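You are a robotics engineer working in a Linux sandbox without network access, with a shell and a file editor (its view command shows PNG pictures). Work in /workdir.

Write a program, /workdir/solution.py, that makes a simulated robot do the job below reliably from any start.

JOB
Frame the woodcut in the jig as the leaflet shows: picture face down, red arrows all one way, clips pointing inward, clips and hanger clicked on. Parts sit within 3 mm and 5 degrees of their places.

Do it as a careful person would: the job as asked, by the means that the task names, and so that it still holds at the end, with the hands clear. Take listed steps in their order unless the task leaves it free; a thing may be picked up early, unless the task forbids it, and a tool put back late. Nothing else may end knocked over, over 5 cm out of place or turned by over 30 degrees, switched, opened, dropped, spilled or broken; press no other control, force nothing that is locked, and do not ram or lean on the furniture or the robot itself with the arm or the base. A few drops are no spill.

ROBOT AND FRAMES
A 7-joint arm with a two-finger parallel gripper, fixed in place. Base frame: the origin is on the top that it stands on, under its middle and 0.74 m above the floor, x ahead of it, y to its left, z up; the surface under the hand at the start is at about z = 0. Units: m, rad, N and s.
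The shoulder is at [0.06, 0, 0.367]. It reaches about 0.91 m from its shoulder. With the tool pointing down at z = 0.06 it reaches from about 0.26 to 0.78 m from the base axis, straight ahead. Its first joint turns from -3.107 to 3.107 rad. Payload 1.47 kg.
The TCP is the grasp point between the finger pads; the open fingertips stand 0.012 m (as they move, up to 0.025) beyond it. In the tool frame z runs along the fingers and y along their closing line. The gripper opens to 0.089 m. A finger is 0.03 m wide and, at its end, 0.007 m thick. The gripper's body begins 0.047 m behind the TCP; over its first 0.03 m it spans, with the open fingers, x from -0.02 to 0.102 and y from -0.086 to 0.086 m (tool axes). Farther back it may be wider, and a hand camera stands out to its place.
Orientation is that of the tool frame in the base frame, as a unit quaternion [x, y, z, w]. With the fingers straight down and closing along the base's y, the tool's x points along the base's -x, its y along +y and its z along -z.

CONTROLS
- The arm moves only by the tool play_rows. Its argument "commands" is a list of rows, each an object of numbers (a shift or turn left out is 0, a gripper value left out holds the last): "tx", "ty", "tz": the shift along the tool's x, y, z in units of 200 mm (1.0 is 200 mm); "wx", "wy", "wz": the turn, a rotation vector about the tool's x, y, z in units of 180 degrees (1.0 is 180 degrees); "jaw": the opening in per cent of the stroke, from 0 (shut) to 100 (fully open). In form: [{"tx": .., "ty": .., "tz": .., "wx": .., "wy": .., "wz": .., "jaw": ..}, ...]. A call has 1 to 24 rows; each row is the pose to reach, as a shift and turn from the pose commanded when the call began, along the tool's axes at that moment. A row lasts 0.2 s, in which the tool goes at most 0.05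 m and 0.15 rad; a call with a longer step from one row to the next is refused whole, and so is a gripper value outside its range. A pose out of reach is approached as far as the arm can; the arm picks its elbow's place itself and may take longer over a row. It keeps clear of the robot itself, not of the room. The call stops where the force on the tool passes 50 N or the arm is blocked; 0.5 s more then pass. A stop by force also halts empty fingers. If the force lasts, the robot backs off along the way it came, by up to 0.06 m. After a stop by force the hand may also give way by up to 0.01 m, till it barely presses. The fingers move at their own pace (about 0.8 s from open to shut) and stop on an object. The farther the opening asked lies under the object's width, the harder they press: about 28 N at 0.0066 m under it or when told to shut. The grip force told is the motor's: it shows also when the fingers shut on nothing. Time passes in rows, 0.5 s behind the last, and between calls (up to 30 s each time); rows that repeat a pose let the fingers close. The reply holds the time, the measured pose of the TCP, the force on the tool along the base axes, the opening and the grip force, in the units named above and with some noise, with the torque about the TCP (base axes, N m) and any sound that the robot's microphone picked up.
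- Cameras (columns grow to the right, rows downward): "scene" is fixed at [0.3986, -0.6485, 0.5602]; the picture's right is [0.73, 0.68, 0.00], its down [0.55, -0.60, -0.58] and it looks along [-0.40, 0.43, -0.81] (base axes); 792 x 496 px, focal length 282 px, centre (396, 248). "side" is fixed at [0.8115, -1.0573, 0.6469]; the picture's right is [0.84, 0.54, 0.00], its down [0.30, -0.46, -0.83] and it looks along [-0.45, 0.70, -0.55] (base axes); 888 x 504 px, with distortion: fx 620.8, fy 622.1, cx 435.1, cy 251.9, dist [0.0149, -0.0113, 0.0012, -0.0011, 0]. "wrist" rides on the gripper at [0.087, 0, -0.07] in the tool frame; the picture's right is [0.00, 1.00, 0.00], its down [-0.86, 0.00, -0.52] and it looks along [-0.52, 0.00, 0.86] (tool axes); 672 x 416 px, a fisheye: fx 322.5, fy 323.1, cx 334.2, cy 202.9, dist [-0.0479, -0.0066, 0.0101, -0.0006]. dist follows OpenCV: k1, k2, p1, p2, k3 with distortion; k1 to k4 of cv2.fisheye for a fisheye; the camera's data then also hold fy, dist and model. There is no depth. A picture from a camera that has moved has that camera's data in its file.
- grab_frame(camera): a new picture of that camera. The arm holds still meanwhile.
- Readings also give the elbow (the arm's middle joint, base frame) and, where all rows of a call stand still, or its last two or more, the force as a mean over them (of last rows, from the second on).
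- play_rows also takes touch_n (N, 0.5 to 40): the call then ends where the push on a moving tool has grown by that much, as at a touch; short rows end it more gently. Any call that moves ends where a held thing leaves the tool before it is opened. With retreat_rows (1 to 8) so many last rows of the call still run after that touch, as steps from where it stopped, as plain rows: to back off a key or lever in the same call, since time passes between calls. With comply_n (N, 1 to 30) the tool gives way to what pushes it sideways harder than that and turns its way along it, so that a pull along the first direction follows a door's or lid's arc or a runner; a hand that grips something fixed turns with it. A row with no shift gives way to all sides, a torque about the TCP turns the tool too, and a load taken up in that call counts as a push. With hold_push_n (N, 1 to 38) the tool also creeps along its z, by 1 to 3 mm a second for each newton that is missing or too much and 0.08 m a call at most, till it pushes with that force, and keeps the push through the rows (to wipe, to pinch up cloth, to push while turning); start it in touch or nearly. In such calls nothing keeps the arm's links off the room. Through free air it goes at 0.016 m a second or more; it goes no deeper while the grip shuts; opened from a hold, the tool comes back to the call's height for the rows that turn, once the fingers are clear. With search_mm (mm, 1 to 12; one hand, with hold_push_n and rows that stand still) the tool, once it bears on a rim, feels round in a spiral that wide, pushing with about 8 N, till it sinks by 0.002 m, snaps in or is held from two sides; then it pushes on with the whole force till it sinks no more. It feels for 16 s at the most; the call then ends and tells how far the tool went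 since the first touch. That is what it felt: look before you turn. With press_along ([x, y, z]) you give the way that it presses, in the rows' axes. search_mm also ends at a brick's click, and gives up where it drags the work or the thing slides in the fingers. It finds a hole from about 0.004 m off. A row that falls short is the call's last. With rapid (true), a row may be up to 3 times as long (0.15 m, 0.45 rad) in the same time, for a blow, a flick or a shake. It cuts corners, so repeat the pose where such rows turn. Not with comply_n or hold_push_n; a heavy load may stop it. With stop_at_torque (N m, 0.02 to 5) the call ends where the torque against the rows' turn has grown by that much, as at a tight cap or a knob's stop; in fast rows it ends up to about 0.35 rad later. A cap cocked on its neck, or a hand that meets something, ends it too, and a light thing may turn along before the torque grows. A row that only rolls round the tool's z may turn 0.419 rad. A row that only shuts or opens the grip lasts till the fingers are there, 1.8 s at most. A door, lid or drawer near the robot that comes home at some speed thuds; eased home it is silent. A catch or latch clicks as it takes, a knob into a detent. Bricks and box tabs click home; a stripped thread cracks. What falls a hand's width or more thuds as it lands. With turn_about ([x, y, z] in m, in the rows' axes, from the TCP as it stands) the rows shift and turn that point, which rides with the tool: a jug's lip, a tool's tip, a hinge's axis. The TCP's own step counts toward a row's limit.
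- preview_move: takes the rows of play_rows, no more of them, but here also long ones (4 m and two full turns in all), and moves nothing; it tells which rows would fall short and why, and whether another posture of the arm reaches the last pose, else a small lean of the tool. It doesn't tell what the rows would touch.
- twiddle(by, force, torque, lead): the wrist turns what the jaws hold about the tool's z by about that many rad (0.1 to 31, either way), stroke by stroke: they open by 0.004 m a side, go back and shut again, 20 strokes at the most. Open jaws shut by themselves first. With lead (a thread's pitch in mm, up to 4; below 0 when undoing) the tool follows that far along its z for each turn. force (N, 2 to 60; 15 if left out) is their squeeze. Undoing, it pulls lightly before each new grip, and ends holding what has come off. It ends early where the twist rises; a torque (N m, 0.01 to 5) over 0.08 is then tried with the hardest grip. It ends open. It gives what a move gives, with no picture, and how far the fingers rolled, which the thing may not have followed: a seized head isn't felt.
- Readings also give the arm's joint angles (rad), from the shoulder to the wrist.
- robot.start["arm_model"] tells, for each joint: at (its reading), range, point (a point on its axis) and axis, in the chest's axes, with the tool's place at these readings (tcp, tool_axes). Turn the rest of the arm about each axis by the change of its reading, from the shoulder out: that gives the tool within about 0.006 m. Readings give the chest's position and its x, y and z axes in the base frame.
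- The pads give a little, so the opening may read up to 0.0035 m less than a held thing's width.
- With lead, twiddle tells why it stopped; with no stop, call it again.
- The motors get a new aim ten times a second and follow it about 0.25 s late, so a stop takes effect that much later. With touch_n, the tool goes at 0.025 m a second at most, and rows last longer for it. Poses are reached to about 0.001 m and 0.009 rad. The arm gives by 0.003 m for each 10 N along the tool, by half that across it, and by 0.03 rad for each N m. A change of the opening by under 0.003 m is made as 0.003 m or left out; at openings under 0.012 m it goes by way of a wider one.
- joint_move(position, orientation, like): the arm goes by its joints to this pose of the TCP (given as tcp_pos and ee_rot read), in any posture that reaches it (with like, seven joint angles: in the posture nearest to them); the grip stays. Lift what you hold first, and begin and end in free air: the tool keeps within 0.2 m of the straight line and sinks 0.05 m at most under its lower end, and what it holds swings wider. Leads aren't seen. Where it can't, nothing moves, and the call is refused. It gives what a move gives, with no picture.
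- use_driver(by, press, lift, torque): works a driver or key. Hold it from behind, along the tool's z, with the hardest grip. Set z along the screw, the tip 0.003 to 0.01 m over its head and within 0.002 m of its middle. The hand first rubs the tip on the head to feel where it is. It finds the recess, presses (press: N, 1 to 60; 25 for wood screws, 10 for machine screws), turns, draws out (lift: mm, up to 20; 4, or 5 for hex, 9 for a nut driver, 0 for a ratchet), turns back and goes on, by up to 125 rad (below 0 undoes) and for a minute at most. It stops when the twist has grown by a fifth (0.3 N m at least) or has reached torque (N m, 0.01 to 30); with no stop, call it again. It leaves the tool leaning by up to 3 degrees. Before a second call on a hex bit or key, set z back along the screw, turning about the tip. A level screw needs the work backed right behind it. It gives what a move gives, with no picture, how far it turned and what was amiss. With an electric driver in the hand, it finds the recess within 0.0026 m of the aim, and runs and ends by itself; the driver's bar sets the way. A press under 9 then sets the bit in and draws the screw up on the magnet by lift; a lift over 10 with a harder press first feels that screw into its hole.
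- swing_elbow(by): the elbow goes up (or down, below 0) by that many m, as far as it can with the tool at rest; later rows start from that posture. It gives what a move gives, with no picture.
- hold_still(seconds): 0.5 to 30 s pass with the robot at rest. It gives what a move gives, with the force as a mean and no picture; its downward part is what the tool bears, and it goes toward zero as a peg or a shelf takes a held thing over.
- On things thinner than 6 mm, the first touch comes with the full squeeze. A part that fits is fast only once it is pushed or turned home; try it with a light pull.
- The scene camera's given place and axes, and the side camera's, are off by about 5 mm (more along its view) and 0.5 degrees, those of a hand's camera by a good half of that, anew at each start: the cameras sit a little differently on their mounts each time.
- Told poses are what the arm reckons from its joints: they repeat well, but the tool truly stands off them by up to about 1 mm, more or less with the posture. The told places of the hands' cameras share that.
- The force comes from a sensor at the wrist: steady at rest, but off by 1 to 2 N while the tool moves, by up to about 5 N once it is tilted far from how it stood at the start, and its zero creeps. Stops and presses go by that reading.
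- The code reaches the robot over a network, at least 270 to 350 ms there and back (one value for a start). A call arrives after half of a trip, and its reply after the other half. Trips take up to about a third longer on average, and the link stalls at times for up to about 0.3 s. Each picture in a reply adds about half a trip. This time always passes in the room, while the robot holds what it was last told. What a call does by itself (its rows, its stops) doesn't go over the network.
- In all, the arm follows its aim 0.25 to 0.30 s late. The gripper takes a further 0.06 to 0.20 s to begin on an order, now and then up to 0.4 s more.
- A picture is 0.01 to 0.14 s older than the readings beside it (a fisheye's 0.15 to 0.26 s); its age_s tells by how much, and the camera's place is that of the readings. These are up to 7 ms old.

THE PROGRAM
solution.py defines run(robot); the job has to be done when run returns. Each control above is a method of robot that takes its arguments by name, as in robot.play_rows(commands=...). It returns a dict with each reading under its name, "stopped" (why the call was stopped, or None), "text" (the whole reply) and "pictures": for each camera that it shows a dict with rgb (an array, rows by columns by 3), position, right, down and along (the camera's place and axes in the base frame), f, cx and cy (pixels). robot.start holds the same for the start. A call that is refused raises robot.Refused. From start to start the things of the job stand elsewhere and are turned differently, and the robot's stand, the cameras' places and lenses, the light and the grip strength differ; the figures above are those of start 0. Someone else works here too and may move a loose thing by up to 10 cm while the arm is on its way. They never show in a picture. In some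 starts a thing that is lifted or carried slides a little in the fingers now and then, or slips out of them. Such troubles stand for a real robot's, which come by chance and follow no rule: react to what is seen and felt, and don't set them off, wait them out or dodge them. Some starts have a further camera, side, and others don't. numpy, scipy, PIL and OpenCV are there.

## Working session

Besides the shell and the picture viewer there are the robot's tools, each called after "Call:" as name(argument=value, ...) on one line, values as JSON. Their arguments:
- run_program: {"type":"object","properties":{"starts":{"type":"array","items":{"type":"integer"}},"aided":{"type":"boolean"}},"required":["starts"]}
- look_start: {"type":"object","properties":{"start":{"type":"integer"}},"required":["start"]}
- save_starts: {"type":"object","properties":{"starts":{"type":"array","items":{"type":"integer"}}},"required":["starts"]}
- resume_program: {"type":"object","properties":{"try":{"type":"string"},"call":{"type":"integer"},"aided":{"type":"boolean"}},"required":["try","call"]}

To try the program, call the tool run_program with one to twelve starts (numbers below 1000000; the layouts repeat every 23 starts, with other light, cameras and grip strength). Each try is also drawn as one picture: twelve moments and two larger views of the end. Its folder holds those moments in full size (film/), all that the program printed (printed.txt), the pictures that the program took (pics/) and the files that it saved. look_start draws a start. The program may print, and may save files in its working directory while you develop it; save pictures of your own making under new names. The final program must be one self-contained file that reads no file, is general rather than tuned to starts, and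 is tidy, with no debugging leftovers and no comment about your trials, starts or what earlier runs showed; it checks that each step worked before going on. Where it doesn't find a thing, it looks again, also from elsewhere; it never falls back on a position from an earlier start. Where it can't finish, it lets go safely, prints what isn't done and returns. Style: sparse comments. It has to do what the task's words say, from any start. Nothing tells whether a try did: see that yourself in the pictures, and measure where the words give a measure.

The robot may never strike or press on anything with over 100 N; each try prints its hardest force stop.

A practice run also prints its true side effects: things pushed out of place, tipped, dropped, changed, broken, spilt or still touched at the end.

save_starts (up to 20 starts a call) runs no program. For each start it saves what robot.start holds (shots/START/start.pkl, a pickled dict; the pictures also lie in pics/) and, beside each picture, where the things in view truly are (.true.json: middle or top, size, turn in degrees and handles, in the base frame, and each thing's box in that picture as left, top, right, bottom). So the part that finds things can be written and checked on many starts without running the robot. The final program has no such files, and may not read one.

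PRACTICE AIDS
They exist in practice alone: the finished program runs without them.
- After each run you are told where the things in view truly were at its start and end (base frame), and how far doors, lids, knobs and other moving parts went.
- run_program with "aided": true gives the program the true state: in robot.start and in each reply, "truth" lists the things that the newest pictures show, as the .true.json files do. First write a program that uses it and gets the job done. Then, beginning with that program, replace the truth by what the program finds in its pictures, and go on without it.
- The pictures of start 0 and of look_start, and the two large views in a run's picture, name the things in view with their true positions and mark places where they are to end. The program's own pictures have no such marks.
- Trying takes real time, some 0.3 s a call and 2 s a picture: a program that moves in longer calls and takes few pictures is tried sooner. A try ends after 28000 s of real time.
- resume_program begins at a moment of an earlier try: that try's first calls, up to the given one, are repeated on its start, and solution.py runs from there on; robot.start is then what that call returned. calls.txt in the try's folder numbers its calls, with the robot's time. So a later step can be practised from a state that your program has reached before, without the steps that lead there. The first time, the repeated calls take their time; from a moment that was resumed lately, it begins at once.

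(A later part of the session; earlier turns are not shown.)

```bash
cd /workdir; cat src/c_vision.py src/d_arm.py
```

```text
# Pictures

def fingertip(opening):
    """How far the fingertips stand beyond the TCP, in mm, for an opening in mm."""
    return np.sqrt(51.3 ** 2 - (opening / 2 - 10) ** 2) - 25.7


class View:
    """A picture with its camera's lens and pose."""

    def __init__(self, picture, T=None):
        self.rgb = np.asarray(picture['rgb'], np.float32)
        self.f = np.array([picture['f'], picture.get('fy', picture['f'])])
        self.centre = np.array([picture['cx'], picture['cy']])
        self.lens = picture['dist'] if picture.get('model') == 'fisheye' else None
        self.valid = np.zeros(self.rgb.shape[:2], np.uint8)
        self.valid[2:-2, 2:-2] = 1
        self.T = told_pose(picture) if T is None else T

    def bend(self, angle):
        return np.tan(angle) if self.lens is None else angle * np.polyval([*self.lens[::-1], 1], angle ** 2)

    def image_of(self, c):
        r = np.hypot(c[..., 0], c[..., 1]) + 1e-12
        angle = np.minimum(np.arctan2(r, c[..., 2]), 1.5)
        return c[..., :2] * (self.bend(angle) / r)[..., None] * self.f + self.centre

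    def project(self, points):
        return self.image_of(apply(inv(self.T), points))

    def sample(self, uv, image=None):
        image = self.rgb if image is None else image
        uv = np.asarray(uv, np.float32)
        mode = cv2.INTER_CUBIC if image.dtype == np.float32 else cv2.INTER_NEAREST
        out = cv2.remap(image, uv.reshape(-1, uv.shape[-2], 2), None, mode)
        return out.reshape(uv.shape[:-1] + image.shape[2:])

    @cached_property
    def edges(self):
        """How strong an edge each pixel shows across twelve directions, from 0 to 1."""
        smooth = cv2.GaussianBlur(22 * np.sqrt(self.rgb + 10), (0, 0), 0.9)
        gy, gx = np.gradient(smooth, axis=(0, 1))
        xx, xy, yy = (gx * gx).mean(2), (gx * gy).mean(2), (gy * gy).mean(2)
        c, s = disc(0, 0, 1, 24)[:12].T.astype(np.float32)[..., None, None]
        across = np.sqrt(np.maximum(c * c * xx + 2 * c * s * xy + s * s * yy, 0))
        across = np.maximum(across - 1.5 * np.roll(across, 6, 0) - 0.5, 0)
        return across / (across + 4) * self.valid

    def outline(self, points):
        return cv2.convexHull(np.round(self.project(points)).astype(np.int32))

    def mask_hand(self, tcp, opening):
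        """Rules out the fingers, the gripper's body and the corners outside the lens."""
        y, z = opening / 2, fingertip(opening)
        blocks = [grid([-15, 15], [y, y + 7], [z - 45, z]), grid([-15, 15], [y, y + 12], [z - 45, z - 18]),
                  grid([-19, 19], [y, y + 21], [z - 60, z - 40]),
                  np.r_[grid([-19, 19], [y + 2, y + 42], [z - 62]), grid([-19, 19], [15, 50], [-47])]]
        hidden = (ndimage.maximum_filter(self.rgb.max(2), 5) < 5).astype(np.uint8)
        for block in blocks:
            for side in (1, -1):
                cv2.fillConvexPoly(hidden, self.outline(apply(tcp, block * [1, side, 1] * MM)), 1)
        hidden[int(self.project(apply(tcp, [0.021, 0, -0.046]))[1]) - 24:] = 1
        self.valid[cv2.dilate(hidden, np.ones((5, 5), np.uint8)) > 0] = 0


def told_pose(picture):
    T = np.eye(4)
    T[:3, :3] = Rotation.from_matrix(np.array([picture[k] for k in ('right', 'down', 'along')], float).T).as_matrix()
    T[:3, 3] = picture['position']
    return T


def model_edges(view, shape, T, others=()):
    """The shape's visible edge points, with their places and normals in the picture.

    T leads from the shape to the camera; others are shapes that may hide it, posed likewise."""
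    seen = shape.seen_from(inv(T)[:3, 3])
    points = apply(T, shape.points)
    for other, U in others:
        seen &= ~other.hides(apply(inv(U), points), inv(U)[:3, 3])
    uv = view.image_of(points[seen])
    along = view.image_of(points[seen] + 0.2 * MM * shape.tangents[seen] @ T[:3, :3].T) - uv
    return shape.points[seen], uv, along[:, ::-1] * [1, -1] / (norm(along, axis=1, keepdims=True) + 1e-12)


def find_edges(view, uv, normals, reach):
    """Offset and strength of the picture's edge along each normal, and whether it could be seen."""
    s = np.arange(-reach - 1, reach + 1.01, 0.5)
    line, along = uv[:, None] + s[:, None] * normals[:, None], normals[:, None, ::-1] * [1, -1]
    profile = sum(view.sample(line + k * along) for k in (-0.8, 0, 0.8)) / 3
    profile = 22 * np.sqrt(np.maximum(profile, 0) + 10)
    slope = norm(profile[:, 2:] - profile[:, :-2], axis=2) / np.sqrt(3)
    inner, s = slope[:, 1:-1], s[2:-2]
    peaks = (inner >= slope[:, :-2]) & (inner >= slope[:, 2:])
    k = np.argmax(peaks * np.minimum(inner, 25) ** 0.7 * np.exp(-0.5 * (s / (0.6 * reach)) ** 2), 1)
    rows = np.arange(len(uv))
    a, b, c = slope[rows, k], slope[rows, k + 1], slope[rows, k + 2]
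    clear = view.sample(line, view.valid).min(1) > 0
    offset = s[k] + np.clip(0.25 * (a - c) / np.minimum(a - 2 * b + c, -1e-6), -0.5, 0.5)
    return offset, b * peaks[rows, k] * clear, clear


def fit_edges(items, spread, reaches):
    """Finds the parameters that lay the shapes' edges on those of the pictures.

    Each item is (view, shape, parameters -> pose in the camera, hiding shapes). Also returns
    the share of the edge points that found a match, for the direction where it is least."""
    spread = np.asarray(spread, float)
    x, free = np.zeros(len(spread)), np.flatnonzero(spread)
    nudges = np.diag(spread)[free] * 1e-3
    for reach in reaches:
        terms = []
        for view, shape, place, others in items:
            points, uv, normals = model_edges(view, shape, place(x), others)
            if len(uv):
                slopes = [((view.image_of(apply(place(x + d), points)) - uv) * normals).sum(1) for d in nudges]
                terms.append((1e3 * np.array(slopes).T, normals, *find_edges(view, uv, normals, reach)))
        if not terms:
            return x, 0.0
        J, normals, offsets, strength, clear = (np.concatenate(column) for column in zip(*terms))
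        trust, step = np.clip((strength - 3) / 12, 0, 1), np.zeros(len(free))
        for scale in (0.5, 0.5, 0.3, 0.2, 0.2, 0.2, 0.2):
            w = 4 * trust / (1 + ((offsets - J @ step) / (reach * scale)) ** 2) ** 2
            H = J.T @ (J * w[:, None]) + np.eye(len(free))
            step = np.linalg.solve(H, J.T @ (w * offsets) - x[free] / spread[free])
        x[free] += step * spread[free]
    matched = (np.abs(offsets - J @ step) < 0.7) * np.minimum(2 * trust, 1)
    facing = (normals @ disc(0, 0, 1, 24)[:12].T) ** 4
    return x, (matched @ facing / np.maximum(clear @ facing + 1, 0.25 * facing.sum(0))).min()


FLAT = (3 * MM, 3 * MM, 0, 0, 0, 5 * DEG)
FREE = (3 * MM, 3 * MM, 3 * MM, 8 * DEG, 8 * DEG, 8 * DEG)


def fit_pose(views, shape, T, spread=FLAT, reaches=(3, 2, 2, 1.5), others=()):
    """Refines the pose of a shape in the base frame; returns it with the share of matched edges."""
    def item(view):
        camera = inv(view.T)
        return view, shape, lambda x: camera @ moved(T, x), [(s, camera @ U) for s, U in others]

    x, match = fit_edges([item(view) for view in views], spread, reaches)
    return moved(T, x), match


def sweep(views, shape, poses, shifts, others=()):
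    """Tries each pose with each shift; returns the best of each with its score, best first."""
    found = []
    for T in poses:
        scores = np.zeros(len(shifts))
        for view in views:
            camera, (height, width) = inv(view.T), view.valid.shape
            points, uv, normals = model_edges(view, shape, camera @ T, [(s, camera @ U) for s, U in others])
            if len(uv) > 10:
                some = slice(None, None, 1 + len(uv) // 150)
                points, uv, normals = apply(T, points[some]), uv[some], normals[some]
                slopes = np.array([view.project(points + step) - uv for step in np.eye(3) * MM]) / MM
                u, v = np.round(uv + np.tensordot(shifts, slopes, 1)).astype(int).T
                way = np.round(np.arctan2(normals[:, 1:], normals[:, :1]) / (15 * DEG)).astype(int) % 12
                scores += view.edges[way, v.clip(0, height - 1), u.clip(0, width - 1)].mean(0)
        found.append((scores.max() / len(views), pose(*shifts[scores.argmax()]) @ T))
    return sorted(found, key=lambda item: -item[0])


def locate(view, shape, T, reach=10, turn=8, others=()):
    """Searches within so many mm and degrees of a pose; returns the best fit and its match."""
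    pixel = norm(view.T[:3, 3] - T[:3, 3]) / view.f[0]
    steps = np.linspace(-reach, reach, 2 * int(reach * MM / pixel / 1.3) + 3) * MM
    angles = np.linspace(-turn, turn, 2 * int(turn * DEG * shape.radius / pixel / 2.5) + 3)
    rough = sweep([view], shape, [turned(T, a) for a in angles], grid(steps, steps, [0]), others)
    return max((fit_pose([view], shape, U, others=others) for _, U in rough[:2]), key=lambda fit: fit[1])


def agreement(views, shape, poses, blur):
    """How well each of many poses of a shape's middle lays its edges within blur pixels of the pictures'."""
    scores = np.zeros(len(poses))
    for view in views:
        edges = [cv2.dilate(e, np.ones((2 * blur + 1,) * 2)) for e in view.edges] if blur else view.edges
        edges = np.array([cv2.blur(e, (blur | 1,) * 2) - 0.5 * cv2.blur(e, (41, 41)) for e in edges])
        for first in range(0, len(poses), 1000):
            C = np.float32(inv(view.T) @ np.asarray(poses[first:first + 1000]))
            bearing = np.argmax(-(C[:, None, :3, 3] @ C[:, :3, :3])[:, 0] @ np.float32(BEARINGS.T), 1)
            points, (a, b, c) = np.split((C[:, :3, :3] @ shape.aspects[bearing]).swapaxes(0, 1), 2, 2)
            x, y, z = points + C[:, :3, 3].T[..., None]
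            u, v = np.int32(view.image_of(np.stack([x, y, z], -1)) + 0.5).transpose(2, 0, 1)
            way = np.int32(np.arctan2(x * c - a * z, b * z - y * c) / (15 * DEG) + 12.5) % 12
            scores[first:first + 1000] += edges[way, v.clip(0, edges.shape[1] - 1), u.clip(0, edges.shape[2] - 1)].mean(1)
    return scores / len(views)


def hunt(views, shape, poses, spread, random):
    """Lets the best of many guesses at a shape's middle climb to better poses; returns those that differ."""
    poses = poses[np.argsort(-agreement(views, shape, poses, 4))]
    for blur, count, size in ((4, 400, 2), (3, 400, 1.5), (2, 300, 1.2), (2, 200, 1), (1, 150, 0.7), (1, 100, 0.5), (0, 60, 0.3)):
        turn, count = size * MM / shape.radius, min(count, len(poses))
        steps = random.normal(size=(count, 30, 6)) * ([size * MM] * 3 + [turn] * 3)
        steps[..., 3:] += random.normal(size=(count, 30, 1)) * poses[:count, None, :3, 0] * size * 0.05
        steps[:, 0], steps[..., np.equal(spread, 0)] = 0, 0
        trials = all_moved(np.repeat(poses[:count], 30, 0), steps.reshape(-1, 6))
        scores = agreement(views, shape, trials, blur).reshape(count, 30)
        poses = trials[30 * np.arange(count) + scores.argmax(1)][np.argsort(-scores.max(1))]
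    distinct = []
    for T in poses @ pose(*-shape.middle):
        if all(norm(apply(T - U, shape.corners), axis=1).max() > 4 * MM for U in distinct):
            distinct.append(T)
    return distinct


# The arm

STROKE = 88.7


class Chain:
    """The arm's kinematics, for many postures at once."""

    def __init__(self, start):
        model, chest, origin = start['arm_model'], np.array(start['chest axes']).T, start['chest position']
        self.at = np.array(model['at'])
        self.low, self.high = (np.array(model['range']) + [0.1, -0.1]).T
        self.low[3] = 0.72  # the elbow stays a little bent
        self.points = np.array(model['point']) @ chest.T + origin
        axes = np.array(model['axis']) @ chest.T
        self.axes = axes / norm(axes, axis=1, keepdims=True)
        self.cross = np.array([np.cross(np.eye(3), a) for a in self.axes])
        self.tool = np.eye(4)
        self.tool[:3, :3] = Rotation.from_matrix(chest @ np.array(model['tool_axes']).T).as_matrix()
        self.tool[:3, 3] = chest @ model['tcp'] + origin

    def forward(self, q):
        """The tool's pose, and a point on each joint's axis with its direction."""
        d = (np.asarray(q) - self.at)[..., None, None]
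        R = np.eye(3) + np.sin(d) * self.cross + (1 - np.cos(d)) * (self.cross @ self.cross)
        G = np.zeros(R.shape[:-2] + (4, 4))
        G[..., :3, :3], G[..., :3, 3], G[..., 3, 3] = R, self.points - (R @ self.points[..., None])[..., 0], 1
        for k in range(1, 7):
            G[..., k, :, :] = G[..., k - 1, :, :] @ G[..., k, :, :]
        points = (G[..., :3, :3] @ self.points[..., None])[..., 0] + G[..., :3, 3]
        return G[..., 6, :, :] @ self.tool, points, (G[..., :3, :3] @ self.axes[..., None])[..., 0]

    def solve(self, T, q, rounds=30):
        """Joint angles near q for the poses T, and by how much they miss."""
        q = np.array(q, float)
        for _ in range(rounds):
            E, points, axes = self.forward(q)
            turn = Rotation.from_matrix(T[..., :3, :3] @ E[..., :3, :3].swapaxes(-1, -2)).as_rotvec()
            miss = np.concatenate([T[..., :3, 3] - E[..., :3, 3], 0.3 * turn], -1)
            if np.abs(miss).max() < 1e-5:
                break
            ease = np.where((q <= self.low) | (q >= self.high), 0.01, 1) * [1, 1, 0.15, 1, 1, 1, 1]
            J = np.concatenate([np.cross(axes, E[..., None, :3, 3] - points), 0.3 * axes], -1) * ease[..., None]
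            step = ease * (J @ np.linalg.solve(J.swapaxes(-1, -2) @ J + 1e-5 * np.eye(6), miss[..., None]))[..., 0]
            q = np.clip(q + step / np.maximum(1, np.abs(step).max(-1, keepdims=True) / 0.4), self.low, self.high)
        return q, norm(miss, axis=-1)

    def track(self, q, poses):
        """The postures in which the arm goes on from q through the poses, or None if it can't."""
        way = [q]
        for T in poses:
            q, miss = self.solve(T[None], way[-1][None])
            if miss[0] > 1e-3 or abs(q[0, 2]) > 0.7:
                return None
            way.append(q[0])
        return np.array(way)

    def postures(self, T):
        """Postures with the elbow up that reach a pose."""
        wrist = apply(T, [0, 0, -0.247]) - self.points[0]
        seeds = [[np.arctan2(wrist[1], wrist[0]), 0.5, 0, 2, 0, 0.65, spin] for spin in (-2, 0, 2)]
        q, miss = self.solve(np.tile(T, (3, 1, 1)), seeds)
        return q[miss < 3e-4]


class Arm:
    """Moves the hand and keeps track of the pose last commanded, which rows are counted from."""

    def __init__(self, robot):
        self.robot, self.state, self.heard = robot, robot.start, ''
        self.chain = Chain(robot.start)
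        self.datum = np.zeros(3)  # added to the readings, so that the table lies at z = 0
        self.aim = self.tcp

    @property
    def tcp(self):
        T = pose(*self.datum + self.state['tcp_pos'])
        T[:3, :3] = Rotation.from_quat(self.state['ee_rot']).as_matrix()
        return T

    @property
    def opening(self):
        return self.state['opening'] / MM

    @property
    def joints(self):
        return np.array(self.state['joint angles'])

    @property
    def force(self):
        return np.array(self.state['contact_force'])

    def follow(self, poses, step=20, opening=None, **options):
        """Goes through the poses in steps of so many mm; returns why it stopped early, if it did."""
        path = [T for A, B in zip([self.aim, *poses], poses) for T in between(A, B, step * MM)]
        for first in range(0, len(path), 22):
            part = path[first:first + 22]
            steps = [unscrew(inv(self.aim) @ T) / [0.2, 0.2, 0.2, np.pi, np.pi, np.pi] for T in part]
            rows = [dict(zip(('tx', 'ty', 'tz', 'wx', 'wy', 'wz'), step.tolist())) for step in steps]
            if opening is not None:
                rows[0]['jaw'] = float(np.clip(100 * opening / STROKE, 0, 100))
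            self.state = self.robot.play_rows(commands=rows, **options)
            self.heard += str(self.state.get('heard') or '')
            if 'hold_push_n' in options or 'comply_n' in options:
                self.aim = self.tcp @ pose(*(-self.force @ self.tcp[:3, :3] * [0.15, 0.15, 0.3] * MM))
            elif 'left the tool' in (self.state['stopped'] or ''):
                self.aim = self.tcp
            elif self.state['stopped']:
                ends = [self.aim @ screw(-5 * unscrew(inv(self.aim) @ part[0])), self.aim] + part
                way = [T for A, B in zip(ends, ends[1:]) for T in between(A, B, 0.1 * MM, 0.002)]
                self.aim = min(way, key=lambda T: norm(unscrew(inv(T) @ self.tcp) * [1, 1, 1, 0.1, 0.1, 0.1]))
            else:
                self.aim = part[-1]
            if self.state['stopped']:
                return self.state['stopped']
        return None

    def move(self, T, step=20, opening=None, **options):
        return self.follow([T], step, opening, **options)

    def jaws(self, opening):
        self.move(self.aim, opening=opening)

    def rest(self):
        self.state = self.robot.hold_still(seconds=0.5)

    def swing(self, T, q):
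        position, quaternion = T[:3, 3] - self.datum, Rotation.from_matrix(T[:3, :3]).as_quat()
        self.state = self.robot.joint_move(position=position.tolist(), orientation=quaternion.tolist(), like=q.tolist())
        self.aim = self.tcp if self.state['stopped'] else T
        return self.state['stopped']
```

```bash
cd /workdir; cat src/e_finding.py src/f_room.py
```

```text
# Finding things

HUES = {'key': (0.06, 0.15, 0.06), 'clip': (0.22, 0.68, 0.18), 'hanger': (0, 0, 0.07),
        'long rail': (0.26, 0.18, 0.2), 'short rail': (0.26, 0.18, 0.2)}


def tones(rgb):
    """Lightness, redness (red over green) and yellowness (green over blue), as logarithms."""
    r, g, b = np.moveaxis(np.log(np.maximum(rgb, 0) + 8), -1, 0)
    return np.stack([(r + g + b) / 3, r - g, g - b], -1)


def ramp(x, low, high):
    return np.clip((x - low) / (high - low), 0, 1)


def likeness(kind, tone):
    """How much each cell of a plan looks like the stuff of a part; tones are relative to the table's."""
    light, red, yellow = np.moveaxis(tone, -1, 0)
    around = cv2.medianBlur(np.uint8(255 * ramp(light, -2, 1)), 25) / 85 - 2
    plain = ramp(np.abs(red) + np.abs(yellow), 0.2, 0.1)
    cream = ramp(yellow, 0.02, 0.06) * ramp(yellow, 0.3, 0.2) * ramp(red, 0.14, 0.1)
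    if kind == 'jig':
        return ramp(yellow, 0.07, 0.17) * (yellow > red) * (light > -0.3)
    if 'rail' in kind:
        return ramp(red, 0.08, 0.18) * ramp(red - yellow, -0.06, 0) * ramp(light, 0, -0.15)
    return {'key': cream * ramp(light - around, 0.03, 0.18),
            'clip': ramp(yellow - 1.8 * np.abs(red), 0.04, 0.2),
            'backing': ramp(yellow, 0.24, 0.32) * ramp(red, 0.1, 0.17),
            'mount': ramp(red, -0.05, -0.13),
            'card': np.maximum(cream * ramp(light, -0.1, 0.1), ramp(red - yellow, 0.02, 0.1) * ramp(light, -0.7, -0.4)),
            'pane': ramp(light, -0.2, 0.3) * ramp(red, -0.1, -0.04) * ramp(red, 0.25, 0.15),
            'hanger': plain * ramp(np.abs(light - around), 0.05, 0.3)}[kind]


def patches(view, kind, half, centre, span, inside):
    """Where a rectangle of that half size stands out in the part's colours: (score, pose), best first."""
    cell = span / 150
    steps = np.arange(-150, 151) * cell
    points = (grid(steps, steps, [0]) + centre).reshape(301, 301, 3)
    uv = view.project(points)
    seen = (view.sample(uv, view.valid) > 0) & inside(points) & (np.hypot(steps, steps[:, None]) < span)
    if seen.sum() < 1000:
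        return []
    tone = tones(view.sample(uv))
    tone = (tone - np.median(tone[seen], 0)) * seen[..., None]
    evidence = likeness(kind, tone)
    evidence = np.where(seen, evidence, np.median(evidence[seen])).astype(np.float32)
    rim_width = max(15 * MM, 4 * cell)
    n = int((norm(half) + 1.4 * rim_width) / cell)
    offsets = grid(np.arange(-n, n + 1), np.arange(-n, n + 1), [0]) * cell
    yaws, scores = np.arange(0, np.pi, min(0.6, 6 * MM / half[0])), []
    for yaw in yaws:
        beyond = (np.abs(apply(pose(yaw=-yaw), offsets)[:, :2]) - half).max(1).reshape(2 * n + 1, -1)
        body, rim = beyond < 0, (beyond > 4 * MM) & (beyond < rim_width)
        scores.append(cv2.filter2D(evidence, -1, np.float32(body / body.sum() - rim / rim.sum())))
    best, turn = np.max(scores, 0) * seen, np.argmax(scores, 0)
    peaks = np.argwhere((best > 0.1) & (best == ndimage.maximum_filter(best, 1 + int(25 * MM / cell))))
    return sorted(((best[i, j], pose(*points[i, j, :2], 0, yaws[turn[i, j]])) for i, j in peaks), key=lambda p: -p[0])


def arrow_contrast(view, jig):
    """How much redder the jig is at its arrow than across from it."""
    cells = grid(np.arange(-12, 13, 2), np.arange(56, 78, 2), [0]) * MM
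    here, across = (tones(view.sample(view.project(apply(jig @ shift(yaw=a), cells))))[:, 1] for a in (0, 180))
    return np.percentile(here, 93) - np.percentile(across, 93)


def find_jig(view):
    """The pose of the large pale board, turned by its red arrow, or None."""
    found = patches(view, 'jig', np.array([124, 79]) * MM, [0, 0, 9 * MM], 0.83, lambda points: True)
    if not found or found[0][0] < 0.6:
        return None
    T = lifted(found[0][1], 9)
    contrast = arrow_contrast(view, T)
    return T @ shift(yaw=180 * (contrast < 0)) if abs(contrast) > 0.12 else None


def red_print(view, T):
    """The share of a sheet that is printed red, and on which side of its long axis that lies."""
    cells = grid(np.arange(-68, 69, 1.5), np.arange(-25.5, 26, 1.5), [2.5]) * MM
    uv = view.project(apply(T, cells))
    seen, tone = view.sample(uv, view.valid) > 0, tones(view.sample(uv))
    red = seen & (tone[:, 1] - tone[:, 2] > 0.35)
    return red.sum() / (seen.sum() + 1), np.sign(cells[red, 1].sum()) * (red.sum() > 8)


def hue_match(views, kind, points, white):
    """For each row of points, how well the pictures show the part's colour there, from 0 to 1."""
    if kind not in HUES:
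        return np.ones(len(points))
    *hue, tolerance = HUES[kind]
    shown = np.concatenate([tones(view.sample(view.project(points))) for view in views], 1)
    return ramp(norm(np.median(shown, 1)[:, 1:] - white - hue, axis=1) / tolerance, 1.6, 1)


def teeth_side(view, T):
    """On which side of the hanger's long axis its edge ripples clearly, or 0."""
    x = np.arange(-9.8, 10, 0.35)
    cells = grid(x, [-5, -4.2, -3.4, 3.4, 4.2, 5], [9.5]) * MM
    slope = np.gradient(tones(view.sample(view.project(apply(T, cells))))[:, 0].reshape(-1, 6), axis=0)
    minus, plus = np.abs((np.hanning(len(x)) * np.exp(2j * np.pi * x / 5.6)) @ slope).reshape(2, 3).max(1)
    return np.sign(plus - minus) * (max(minus, plus) > 2 * min(minus, plus) + 0.15)


def suspects(view, kind, level, inside):
    shape = SHAPES[kind]
    centre = [*view.T[:2, 3], level + 1.4 * shape.middle[2]]
    return patches(view, kind, np.ptp(shape.corners, axis=0)[:2] / 2, centre, 1.3 * view.T[2, 3], inside)[:6]


def strike_out(view, known):
    """Takes the edges of known things, given as (shape, pose), out of a picture's edge map."""
    camera, free = inv(view.T), np.ones(view.valid.shape, np.uint8)
    known = [(shape, camera @ T) for shape, T in known]
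    for shape, T in known:
        near = [(s, U) for s, U in known if U is not T and norm((U - T)[:3, 3]) < s.radius + shape.radius]
        _, uv, normals = model_edges(view, shape, T, near)
        along = normals[:, ::-1] * [3, -3]
        cv2.polylines(free, np.stack([uv - along, uv + along], 1).round().astype(np.int32), False, 0, 4)
    view.edges = view.edges * free


def detect(view, kind, inside):
    """All places where a picture may show a part of that kind: (certainty, pose)."""
    shape, found = SHAPES[kind], []
    levels = (RACK, 0) if kind in SHEETS else (0,)
    for score, T in suspects(view, kind, levels[0] * MM, inside):
        score = 0.55 if kind == 'pane' else score
        if score > 0.3:
            turns = range(0, 360, 15) if shape.small else [a + b for a in (0, 180) for b in range(-4, 5, 2)]
            poses = [T @ shift(0, 0, z, a) @ pose(*-shape.middle[:2]) for a in turns for z in levels]
            steps = np.arange(-7, 8) * view.T[2, 3] / 230
            for _, U in sweep([view], shape, poses, grid(steps, steps, [0]))[:3]:
                U, match = fit_pose([view], shape, U)
                found.append((match * score, U))
    return found


# Free space

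def block(x0, x1, y0, y1, z0, z1):
    """A box given in mm, as the map that takes the cube of corners +-1 onto it."""
    half = np.abs([x1 - x0, y1 - y0, z1 - z0]) * MM / 2
    return shift((x0 + x1) / 2, (y0 + y1) / 2, (z0 + z1) / 2) @ np.diag([*half, 1])


def blocks_of(shape):
    return np.array([block(*np.r_[np.c_[o.min(0), o.max(0)].ravel(), z0, z1] / MM) for o, z0, z1 in shape.prisms])


def hand_blocks(opening):
    y, z = opening / 2, fingertip(opening)
    finger = [(-15, 15, y, y + 8, z - 14, z), (-15, 15, y, y + 13, z - 38, z - 14),
              (-20, 20, y, y + 22, z - 58, z - 38), (-21, 21, 10, y + 44, -62, z - 58)]
    body = [(-24, 24, -55, 55, -100, -43), (-41, 41, -55, 55, -190, -100), (-58, -24, -28, 28, -118, -72),
            (20, 110, -28, 28, -105, -52)]
    return np.array([shift(yaw=a) @ block(*b) for b in finger for a in (0, 180)] + [block(*b) for b in body])


def bottom(boxes):
    """The height of the lowest point of some boxes, or of each row of them."""
    return (boxes[..., 2, 3] - np.abs(boxes[..., 2, :3]).sum(-1)).min(-1)


def gaps(A, B):
    """Lower bounds on the distances between pairs of boxes."""
    edges = np.concatenate([A[:, :3, :3], B[:, :3, :3]], 2)
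    faces = (edges / norm(edges, axis=1, keepdims=True)).swapaxes(1, 2)
    axes = np.concatenate([faces, np.cross(faces[:, :3, None], faces[:, None, 3:]).reshape(-1, 9, 3)], 1)
    gap, size = np.abs(axes @ (A - B)[:, :3, 3:])[..., 0] - np.abs(axes @ edges).sum(2), norm(axes, axis=2)
    return np.where(size > 0.01, gap / np.maximum(size, 0.01), -1).max(1)


def distances(moving, fixed, far):
    """For each row of moving boxes, the distance to the nearest fixed one in mm, up to far."""
    extents = np.abs(moving[..., None, :3, :3]).sum(-1) + np.abs(fixed[:, :3, :3]).sum(-1)
    i, j, k = np.nonzero((np.abs(moving[..., None, :3, 3] - fixed[:, :3, 3]) - extents).max(-1) < far * MM)
    least = np.full(len(moving), float(far))
    np.minimum.at(least, i, gaps(moving[i, j], fixed[k]) / MM)
    return least


CUBE = grid([-1, 1], [-1, 1], [-1, 1])
TABLE = block(-2000, 2000, -2000, 2000, -200, 0)
STAND = [block(-144, 144, -133, 222, 76, 106), block(-110, -50, 140, 200, 0, 900)]
COLUMN = block(-10, 130, -70, 70, 100, 450)
SLATS = {kind: np.array([block(35 * k, 44.5 * k, -half, half, -RACK, 0) for k in (1, -1)])
         for kind, half in (('mount', 127), ('backing', 37))}
LEAFLET = shift(0, 190, -9) @ roll(60) @ block(-214, 214, -5, 312, -160, 3)


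class Thing:
    def __init__(self, kind, T):
        self.kind, self.T, self.shape = kind, T, SHAPES[kind]
        self.step, self.face_up, self.way_known, self.fresh = None, False, False, False

    @property
    def fitted(self):
        return self.step is not None

    @property
    def racked(self):
        return self.T[2, 3] > RACK * MM / 2

    @property
    def tilt(self):
        return np.arccos(np.clip(self.T[2, 2], -1, 1)) / DEG

    @property
    def middle(self):
        return apply(self.T, self.shape.middle)

    @property
    def blocks(self):
        return self.T @ blocks_of(self.shape)


class Mover(Arm):
    """Takes the hand, and what it holds, round everything that is known to stand on the table."""

    def __init__(self, robot):
        super().__init__(robot)
        self.furniture, self.slats, self.things, self.held, self.hold = [], [], [], None, None

    def follow(self, poses, step=20, opening=None, **options):
        stopped = super().follow(poses, step, opening, **options)
        self.check_held()
        return stopped

    def check_held(self):
        if self.held is not None and (self.opening < 2 or 'left the tool' in (self.state['stopped'] or '')):
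            raise Slipped('the part has slipped out')

    def go(self, poses, step=20):
        if self.follow(list(poses), step):
            raise Trouble('the arm was stopped on its way')

    def obstacles(self, but=None):
        parts = [b for thing in self.things if thing not in (self.held, but) for b in thing.blocks]
        return np.array([TABLE, *STAND, *self.furniture, *self.slats, *parts])

    def load(self, opening, hold):
        return hand_blocks(opening) if hold is None else np.r_[hand_blocks(opening), hold @ blocks_of(self.held.shape)]

    def hand_room(self, poses, opening, hold=None, but=None):
        """The hand's distance from everything, in mm; with hold, that of the held thing too."""
        return distances(np.array(poses)[:, None] @ self.load(opening, hold), np.r_[self.obstacles(but), [COLUMN]], 30)

    def arm_room(self, q):
        """The same for the forearm and wrist, taken as a row of balls."""
        joints = self.chain.forward(q)[1]
        elbow, wrist, flange = joints[:, 3], joints[:, 5], joints[:, 6]
        balls = np.tile(block(-1, 1, -1, 1, -1, 1), (len(q), 8, 1, 1))
        balls[..., :3, 3] = np.stack([*np.linspace(elbow, wrist, 6), (wrist + flange) / 2, flange], 1)
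        return distances(balls, self.obstacles(), 100) - 66

    def posture(self, poses):
        """The best posture at the first pose from which the arm can go on through the others."""
        def strain(q):
            near_limits = np.clip(0.4 - np.minimum(q - self.chain.low, self.chain.high - q), 0, None)[[0, 4, 5, 6]]
            return abs(q[2]) + 0.2 * abs(q[4]) + 2 * near_limits.sum() + 0.03 * norm(q - self.joints)

        for q in sorted(self.chain.postures(poses[0]), key=strain):
            way = self.chain.track(q, poses)
            if way is not None and self.arm_room(way).min() > 5:
                return q, strain(q)
        return None, np.inf

    def raised(self, q, height):
        T = self.chain.forward(q)[0]
        T[2, 3] = max(T[2, 3], height * MM)
        return self.chain.solve(T[None], q[None], 12)[0][0]

    def is_free(self, a, b):
        """Whether the way between two postures keeps a margin, which may be less near its ends."""
        q = np.linspace(a, b, 4 + int(np.abs(b - a) @ [40, 40, 20, 30, 15, 15, 8]))
        poses = self.chain.forward(q)[0]
        room = np.minimum(self.hand_room(poses, self.opening, self.hold), self.arm_room(q))
        away = norm(poses[:, None, :3, 3] - poses[[0, -1], :3, 3], axis=2) / MM
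        needed = np.minimum(22, (room[[0, -1]] - 1 + 0.3 * np.maximum(away - 100, 0)).min(1))
        lowest = bottom(poses[:, None] @ self.load(self.opening, self.hold)) / MM
        return np.all(room >= needed) and lowest.min() > min(45, lowest[0] - 1, lowest[-1] - 1)

    def travel(self, T, q=None):
        """Goes through free air to a pose, rising as far as it takes."""
        q = self.posture([T])[0] if q is None else q
        if q is None:
            raise Trouble('a pose is out of reach')
        for height in (0, 110, 160, 220, 290, 360, 440):
            stops = [self.joints, self.raised(self.joints, height), self.raised(q, height), q]
            legs = [(a, b) for a, b in zip(stops, stops[1:]) if np.abs(a - b).max() > 0.003]
            if all(self.is_free(a, b) for a, b in legs):
                break
        else:
            raise Trouble('there is no free way')
        while legs:
            a, b = legs.pop(0)
            A, middle, B = self.chain.forward([a, (a + b) / 2, b])[0]
            bulge = (middle - (A + B) / 2)[:3, 3]
            if norm(bulge) > 0.09 or middle[2, 3] < min(A[2, 3], B[2, 3]) - 0.02:
                legs[:0] = [(a, (a + b) / 2), ((a + b) / 2, b)]
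                continue
            try:
                stopped = self.swing(B if legs else T, b)
            except self.robot.Refused:
                stopped = self.follow([*self.chain.forward(np.linspace(a, b, 20))[0][1:-1], B if legs else T])
            self.check_held()
            if stopped:
                raise Trouble('the arm was stopped on its way')

    def relief(self, cell):
        """A plan of how high things stand, with the base's axis in its middle."""
        n, loose = int(1 / cell), [thing for thing in self.things if thing is not self.held and not thing.fitted]
        solids = [apply(B, CUBE) for B in [*STAND, *self.furniture, *self.slats, *(B for thing in loose for B in thing.blocks)]]
        tops = [(cv2.convexHull(np.float32(points[:, :2]))[:, 0], points[:, 2].max()) for points in solids]
        tops += [(apply(thing.T, np.c_[o, 0 * o[:, 0]])[:, :2], thing.T[2, 3] + z)
                 for thing in self.things if thing.fitted for o, _, z in thing.shape.prisms]
        plan = np.zeros((2 * n + 1, 2 * n + 1), np.float32)
        for outline, z in sorted(tops, key=lambda top: top[1]):
            cv2.fillPoly(plan, [np.int32(np.round(outline[:, ::-1] / cell) + n)], z)
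        return plan

    def route(self, start, end, radius):
        """A short way across the table that keeps off the things on it and within easy reach."""
        cell = 10 * MM
        plan = self.relief(cell)
        n = len(plan)
        points = (grid(np.arange(n), np.arange(n)) - n // 2) * cell
        from_things, from_walls = (ndimage.distance_transform_edt(plan < z).ravel() * cell for z in (0.001, 0.07))
        reach = norm(points - self.chain.points[0, :2], axis=1)
        cost = (1 + 8 * ramp(from_things, radius + 0.025, radius) + 12 * (from_things == 0)
                + 30 * ramp(from_walls, 0.13, 0) ** 2 + 30 * ramp(np.abs(reach - 0.47), 0.2, 0.3))
        steps = [(i * n + j, np.hypot(i, j)) for i in range(3) for j in range(-2, 3) if np.gcd(i, j) == 1 and i * n + j > 0]
        graph = sparse.diags([length * (cost[k:] + cost[:-k]) for k, length in steps], [k for k, _ in steps]).tocsr()
        first, last = (norm(points - p, axis=1).argmin() for p in (start, end))
        before, nodes = dijkstra(graph, False, last, True)[1], [first]
        while nodes[-1] != last:
            nodes.append(before[nodes[-1]])
        corners = np.array([start, *points[nodes[1:-1]], end])
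        along = np.r_[0, np.cumsum(norm(np.diff(corners, axis=0), axis=1))]
        even = np.linspace(0, along[-1], max(12, int(along[-1] / (9 * MM))))
        return np.c_[np.interp(even, along, corners[:, 0]), np.interp(even, along, corners[:, 1])]

    def carry(self, way):
        """Takes the held part to the start of a way: slowly, low and, where it can, over bare table."""
        middle = self.hold @ pose(*self.held.shape.middle)
        A, B = self.aim @ middle, way[0] @ middle
        route = self.route(A[:2, 3], B[:2, 3], min(self.held.shape.radius, 35 * MM))
        ends = self.hand_room([self.aim, way[0]], self.opening, self.hold)
        needed = np.minimum(10, (ends - 0.5 + 200 * norm(route[:, None] - route[[0, -1]], axis=2)).min(1))
        levels = np.arange(0, 200, 4) * MM
        spin = wrap(heading(way[0]) - heading(self.aim))
        for spin in (spin, spin - 2 * np.pi * np.sign(spin)):
            lean = unscrew(pose(yaw=-spin) @ B @ inv(A))[3:]
            poses = np.array([pose(*p, 0, u * spin) @ screw([0, 0, 0, *u * lean]) @ pose(*-A[:3, 3]) @ self.aim
                              for p, u in zip(route, ramp(np.linspace(0, 1, len(route)), 0.15, 0.8))])
            free = np.array([self.hand_room(pose(z=z) @ poses, self.opening, self.hold) >= needed for z in levels])
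            poses[:, 2, 3] += ndimage.maximum_filter1d(levels[free.argmax(0)], 5)
            path = [*poses[:-1:2], poses[-1], way[0]]
            dense = [T for U, V in zip([self.aim, *path], path) for T in between(U, V, 8 * MM)]
            postures = self.chain.track(self.joints, dense[::2] + way)
            if (postures is not None and self.arm_room(postures).min() > 5
                    and self.hand_room(dense, self.opening, self.hold).min() > min(4, ends.min() - 1)):
                return self.go(path)
        self.travel(way[0], self.posture(way)[0])
```

```bash
cd /workdir; cat src/g_looking.py
```

```text
# Looking



def tips(opening, tilt=0):
    """The hand's pose relative to the lowest point between its fingertips."""
    return hand(tilt) @ shift(-15 * np.sign(tilt), 0, -fingertip(opening))


class Looker(Mover):
    """Adds the hand's camera, which it calibrates on the jig."""

    def __init__(self, robot):
        super().__init__(robot)
        self.mount = inv(self.tcp) @ told_pose(robot.start['pictures']['wrist'])
        self.offset, self.trim, self.jig, self.rack = np.eye(4), np.eye(4), None, None
        self.white, self.random = None, np.random.default_rng(0)

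    def look(self):
        self.rest()
        picture = self.robot.grab_frame(camera='wrist')['pictures']['wrist']
        view = View(picture, self.offset @ told_pose(picture) @ self.trim)
        view.tcp, view.reading = view.T @ inv(self.mount), self.tcp
        view.mask_hand(view.tcp, self.opening)
        return view

    def views_of_room(self):
        yield View(self.robot.start['pictures']['scene'])
        yield self.look()
        self.move(lifted(self.aim, max(0, 370 - self.aim[2, 3] / MM)))
        for bearing in (0, -45, 45, -90, 90):
            self.travel(shift(yaw=bearing) @ shift(480, 0, 370, 45) @ hand())
            yield self.look()

    def find_and_calibrate(self):
        for view in self.views_of_room():
            self.jig = find_jig(view)
            with suppress(Trouble):
                if self.jig is not None and self.calibrate():
                    return
        raise Trouble('the jig was not found')

    def note_jig(self, T):
        self.jig = T
        self.furniture = [T @ LEAFLET, *(T @ blocks_of(JIG))]

    def calibrate(self):
        """Fits the camera's place on the hand and the jig's pose to pictures from several sides."""
        def fit(reaches):
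            spread = np.r_[[3 * MM] * 3, 0.006, 0.006, 0, 5 * MM, 5 * MM, 0, 0, 0, 0.02]
            x, match = fit_edges([(v, JIG, lambda x, v=v: inv(v.tcp @ screw(x[:6]) @ mount) @ jig @ screw(x[6:]), ())
                                  for v in views], spread, reaches)
            return screw(x[:6]) @ mount, jig @ screw(x[6:]), match

        jig, views = self.jig, []
        self.note_jig(jig)
        self.jaws(STROKE)
        for place in ((20, 0, 130, 0), (0, 20, 130, 90), (-20, 0, 130, 180), (0, 0, 70, 180)):
            self.travel(jig @ shift(*place) @ hand())
            views.append(self.look())
        opening = self.opening
        # The told places of the camera and of the tool differ by a constant in the base frame.
        A = np.vstack([np.c_[v.reading[:3, :3], np.eye(3, 2)] for v in views])
        c = np.linalg.lstsq(A, np.concatenate([(v.T - v.reading)[:3, 3] for v in views]), rcond=None)[0]
        told, offset = pose(*c[:3]), pose(*-c[3:])
        told[:3, :3] = Rotation.from_matrix([v.reading[:3, :3].T @ v.T[:3, :3] for v in views]).mean().as_matrix()
        for view in views:
            view.tcp = offset @ view.T @ inv(told)
        ahead, behind = (locate(view, JIG, jig, 24, 4)[0] for view in views[:3:2])
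        jig = ahead @ screw(unscrew(inv(ahead) @ behind) / 2)
        mount = pose(*(jig - ahead)[:3, 3] @ views[0].tcp[:3, :3]) @ told
        mount, jig, match = fit((10, 7, 5, 3, 2))
        if match < 0.5 or arrow_contrast(views[1], jig) < 0.2:
            return False
        self.move(jig @ shift(0, 0, 10, 180) @ tips(0), opening=0)
        self.jaws(0)
        if not self.move(lifted(self.aim, -18), 2, touch_n=3):
            return False
        jig[2, 3] = self.tcp[2, 3] - fingertip(0) * MM
        self.move(lifted(self.aim, 60))
        mount, jig, _ = fit((3, 2))
        # Only the fingers show how the camera is turned about the tool's axis.
        bare = [View({**self.robot.start['pictures']['wrist'], 'rgb': v.rgb}) for v in views]
        x, _ = fit_edges([(v, FINGER, lambda x, k=k: inv(mount) @ pose(x[0], x[1] + k * x[2], x[3], x[4])
                           @ shift(0, k * opening / 2, fingertip(opening), 90 - 90 * k), ())
                          for v in bare for k in (1, -1)], [MM] * 4 + [0.01], (4, 3, 2, 1.5))
        mount, jig = pose(yaw=-x[4]) @ mount, jig @ pose(yaw=x[4])
        self.mount, jig, _ = fit((4, 3, 2, 1.5))
        self.datum[2] = 9 * MM - jig[2, 3]
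        level = pose(*self.datum)
        self.aim, self.offset, self.trim = level @ self.aim, level @ offset, inv(told) @ self.mount
        self.note_jig(level @ jig)
        return True

    def on_table(self, points):
        x, y, _ = np.moveaxis(apply(inv(self.jig), points) / MM, -1, 0)
        return (np.abs(x) < 590) & (y > -395) & (y < np.where(np.abs(x) < 215, 190, 300))

    def try_travel(self, T, q):
        try:
            self.travel(T, q)
        except Trouble:
            return False
        return True

    def viewpoints(self, height, focus=None):
        """Takes the camera to one place after another, each time where it sees most that is new."""
        cells = grid(np.arange(-900, 900, 20), np.arange(-900, 900, 20), [0]) * MM
        reach = norm(cells - self.chain.points[0] * [1, 1, 0], axis=1)
        cells = cells[self.on_table(cells) & (reach < 0.88) & (np.abs(cells[:, :2] - [0, 0.045]) > [0.11, 0.145]).any(1)]
        worth = np.exp(-norm(cells - (self.jig if focus is None else focus)[:3, 3], axis=1) / (0.25 if focus is None else 0.06))
        spots = [p for p in grid(np.arange(-720, 721, 80), np.arange(-720, 721, 80), np.arange(0, 360, 45))
                 if 280 < norm(p[:2] - [60, 0]) < 690 and self.on_table([*p[:2] * MM, 0])]
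        poses = np.array([shift(x, y, height, yaw) @ hand() for x, y, yaw in spots])
        poses = poses[self.hand_room(poses, self.opening) > 25]
        rays = np.array([apply(inv(T @ self.mount), cells) for T in poses])
        x, y, z = np.moveaxis(rays, -1, 0)
        shown = (np.abs(x) < 0.8 * z) & (y > -0.58 * z) & (y < 0.03 * z)
        for z in (0.075, 0.105):
            eyes = (poses @ self.mount)[:, None, :3, 3]
            shown &= (np.abs((cells + (eyes - cells) * z / eyes[..., 2:])[..., :2] - [0, 0.045]) > [0.16, 0.195]).any(2)
        unseen = np.ones(len(cells), bool)
        while (shown & unseen).sum(1).max() > 5:
            best = np.argmax(shown @ (worth * unseen))
            q, strain = self.posture([poses[best]])
            if strain < 1 and self.try_travel(poses[best], q):
                unseen &= ~shown[best]
                yield self.look()
            shown[best] = False

    def screened(self, view, jig=True):
        """Rules out the leaflet, the robot's stand and, if asked, the jig."""
        for B in [self.jig @ LEAFLET, STAND[0]] + [self.jig @ block(-125, 125, -80, 80, -9, 0)] * jig:
            points = apply(B, grid(*[np.linspace(-1, 1, 9)] * 3))
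            points = points[apply(inv(view.T), points)[:, 2] > 0.02]
            if len(points):
                cv2.fillConvexPoly(view.valid, view.outline(points), 0)
        return view

    def missing(self):
        kinds = ('mount', 'backing', 'card', 'pane', 'long rail', 'short rail', 'clip', 'key', 'hanger')
        return [kind for kind in kinds if sum(thing.kind == kind for thing in self.things) < sum(k == kind for k, _ in STEPS)]

    def note_things(self, views, detected):
        """Adds the parts detected in the pictures, the surest first, each where no other part lies."""
        for kind, found in detected.items():
            if kind == 'pane' and self.rack is not None:
                found += [locate(view, SHAPES[kind], self.rack @ shift(0, y), 6, 2)[::-1]
                          for view in views for y in (-90, 90) if apart(view.T, self.rack) < 0.4]
            for certainty, T in sorted(found, key=lambda item: -item[0]):
                thing, taken = Thing(kind, T), [b for other in self.things for b in other.blocks]
                column = np.array([T @ block(-4, 4, -4, 4, -30, 30), *thing.blocks[:3] @ np.diag([0.5, 0.5, 1, 1])])
                if certainty > 0.3 and kind in self.missing() and distances(column[None], np.array([COLUMN, *taken]), 1) > 0:
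                    self.things.append(thing)
                    if kind in SLATS and thing.racked:
                        self.slats += list(T @ SLATS[kind])
                        self.rack = T if kind == 'mount' else self.rack

    def open_steps(self):
        return [step for step in range(len(STEPS)) if all(thing.step != step for thing in self.things)]

    def slot(self, step):
        return self.jig @ STEPS[step][1]

    def open_slots(self, kind):
        return [self.slot(step) for step in self.open_steps() if STEPS[step][0] == kind]

    def survey(self):
        views, detected = [], {kind: [] for kind in self.missing()}
        for view in self.viewpoints(240):
            views.append(self.screened(view))
            for kind, found in detected.items():
                found += detect(view, kind, self.on_table)
            view.__dict__.pop('edges', None)
        self.white = np.median(np.vstack([tones(view.rgb[view.valid > 0][::50]) for view in views]), 0)[1:]
        self.note_things(views, detected)

    def known_shapes(self, T, radius):
        near = [(JIG, self.jig)] + [(thing.shape, thing.T) for thing in self.things]
        return [(shape, U) for shape, U in near if apart(T, U) < radius + shape.radius]

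    def views_round(self, point, distance):
        """Pictures of a point from up to three sides."""
        poses = [pose(*point, yaw * DEG) @ hand(tilt) @ shift(-10 if distance > 80 else 5, 0, -distance)
                 for tilt in (0, -20, -45, -60) for yaw in range(0, 360, 30)]
        poses = [(T, *self.posture([T])) for T, room in zip(poses, self.hand_room(poses, self.opening)) if room > 15]
        poses, views = [(T, q) for T, q, strain in poses if strain < 1], []
        while poses and len(views) < 3:
            gains = [min([apart(T @ self.mount, view.T) for view in views], default=0) - 0.1 * T[2, 2] for T, _ in poses]
            if self.try_travel(*poses.pop(np.argmax(gains))):
                views.append(self.screened(self.look(), jig=False))
        return views

    def seeds(self, kind, focus, views, level, span):
        """Where the pictures show something: poses of a middle, each with its doubt in mm and degrees."""
        centre = apply(focus, SHAPES[kind].middle)
        if not SHAPES[kind].small:
            return [(pose(*centre, heading(focus)), 16, 12)] * 3 + [
                (T, 6, 5) for view in views for _, T in suspects(view, kind, level(centre), lambda p: True)[:2]]
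        steps = np.arange(-span, span + 1, 2) * MM
        points = grid(steps, steps, [0]) + centre
        points[:, 2] = level(points) + 7 * MM
        busy = sum(np.abs(view.sample(view.project(points), cv2.GaussianBlur(view.edges.max(0) ** 2, (0, 0), 9))) ** 0.5
                   for view in views) * (0.2 + hue_match(views, kind, points[:, None], self.white))
        peaks = np.flatnonzero(busy == ndimage.maximum_filter(busy.reshape(len(steps), -1), 9).ravel())
        return [(pose(*points[k]), 4, 1000) for k in sorted(peaks, key=lambda k: -busy[k])[:7]]

    def guesses(self, kind, seeds, level, lean):
        """Many poses of a part's middle round the seeds, each let down onto what is there."""
        shape, random, n = SHAPES[kind], self.random, 90000
        places, spread, turn = (np.array(column)[random.integers(len(seeds), size=n)] for column in zip(*seeds))
        steps = random.normal(size=(n, 6)) * (np.outer(spread, [MM, MM, 0, 0, 0, 0]) + np.outer(turn, [0, 0, 0, 0, 0, DEG]))
        steps[::2, 5] += np.pi
        rests = np.array([np.eye(4), *TIPPED.get(kind, [])])[random.integers(1 + len(TIPPED.get(kind, [])), size=n)]
        leans = random.normal(size=(n, 6)) * [0, 0, 0, lean, lean if shape.small else lean / 3, 0] * random.random((n, 1))
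        poses = all_moved(places, steps) @ all_moved(rests, leans)
        body = np.vstack([p[::1 + len(p) // 48] for p in (shape.points, shape.corners)]) - shape.middle
        for some in np.split(poses, 30):
            points = body @ some[:, :3, :3].swapaxes(1, 2) + some[:, None, :3, 3]
            some[:, 2, 3] += (level(points) - points[..., 2]).max(1)
        return poses

    def examine(self, kind, focus, close=False):
        """Looks round a pose for a part, which may have tipped over or lie on something.

        Returns how certain the best find is, and the find."""
        def level(points):
            cells = np.int32(np.clip(points[..., :2], -1, 1) / (2 * MM) + len(plan) / 2)
            return plan[cells[..., 0], cells[..., 1]]

        shape, plan, best = SHAPES[kind], self.relief(2 * MM), (0, None)
        plan, centre = ndimage.minimum_filter(plan * (plan < 0.07), 3), apply(focus, shape.middle)
        views = self.views_round([*centre[:2], level(centre)], 150 if not shape.small else 70 if close else 100)
        if not views:
            return best
        for view in views:
            strike_out(view, self.known_shapes(focus, 0.25))
        seeds = self.seeds(kind, focus, views, level, 8 if close else 90)
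        for spread, lean, credit in ((FLAT, 0, 1.35 if shape.small else 1.1), (FREE, 40 * DEG, 1)):
            poses = self.guesses(kind, seeds, level, lean)
            alike = np.concatenate([hue_match(views, kind, some[:, None, :3, 3], self.white) for some in np.split(poses, 3)])
            poses = hunt(views, shape, poses[np.argsort(-alike)[:max(2000, np.sum(alike > 0))]], spread, self.random)[:6]
            for T in poses + [T for T in self.open_slots(kind) if apart(T, focus) < 0.1]:
                others = self.known_shapes(T, shape.radius + 0.02)
                T, match = fit_pose(views, shape, T, spread, (3, 2, 2, 1.5), others)
                inside = apply(T, shape.middle + 0.7 * (shape.points - shape.middle))
                match *= credit * hue_match(views, kind, inside[None], self.white)[0]
                if kind == 'hanger' and self.slats and distances((T @ blocks_of(shape))[None], np.array(self.slats), 40) < 40:
                    match *= 0.4  # the shadows of slats look much like it
                best = max(best, (match * sweep(views, shape, [T], np.zeros((1, 3)), others)[0][0], T), key=lambda fit: fit[0])
        certainty, T = best
        if T is None:
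            return best
        thing = Thing(kind, T @ roll(180) @ shift(z=-2 * shape.middle[2] / MM) if kind in TWO_FACED and T[2, 2] < 0 else T)
        if thing.tilt < 3:
            height = thing.middle[2] - shape.middle[2]
            thing.T = pose(*thing.T[:2, 3], height * (height > 2 * MM), heading(thing.T))
        for view in views[::-1]:
            self.read_face(thing, view)
        thing.fresh = True
        return certainty, thing

    def read_face(self, thing, view):
        """Notes which face of the card is up, and turns a part's pose to agree with its arrow or teeth."""
        side = 1
        if thing.kind in ('card', 'backing'):
            share, side = red_print(view, thing.T)
            thing.face_up = thing.kind == 'card' and share > 0.1
        elif thing.kind == 'hanger':
            side = -teeth_side(view, thing.T) * (thing.tilt < 40)
        thing.way_known |= bool(side)
        if side < 0 and not thing.face_up:
            thing.T = fit_pose([view], thing.shape, thing.T @ shift(yaw=180))[0]

    def finds(self, kind, foci):
        """Looks for a part: first round where it was of late, then ever farther off."""
        def worth_a_look(places):
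            for T in places:
                if all(apart(T, U) > 0.04 for U in tried):
                    tried.append(T)
                    yield self.examine(kind, T)

        tried = []
        yield from worth_a_look(foci)
        for height in (200, 150):
            for view in self.viewpoints(height, foci[0] if foci else None):
                places = detect(self.screened(view), kind, self.on_table)
                places += [(score - 0.2, T) for score, T in suspects(view, kind, 0, self.on_table)]
                yield from worth_a_look(T for score, T in sorted(places, key=lambda place: -place[0])
                                        if score > 0.25 and not self.known_shapes(T, 0))
            yield from worth_a_look(self.jig @ shift(x) for x in (-70, 0, 70))

    def search(self, kind, finds):
        """Takes the first sure find, or else the best one."""
        best = 0.05, None
        for find in finds:
            if find[0] > 0.05 and SHAPES[kind].small:
                find = self.examine(kind, find[1].T, close=True)
            best = max(best, find, key=lambda find: find[0])
            if best[0] > (0.12 if kind in HUES else 0.2):
                break
        if best[1] is None:
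            raise Trouble(f'a {kind} was not found')
        self.things.append(best[1])
```

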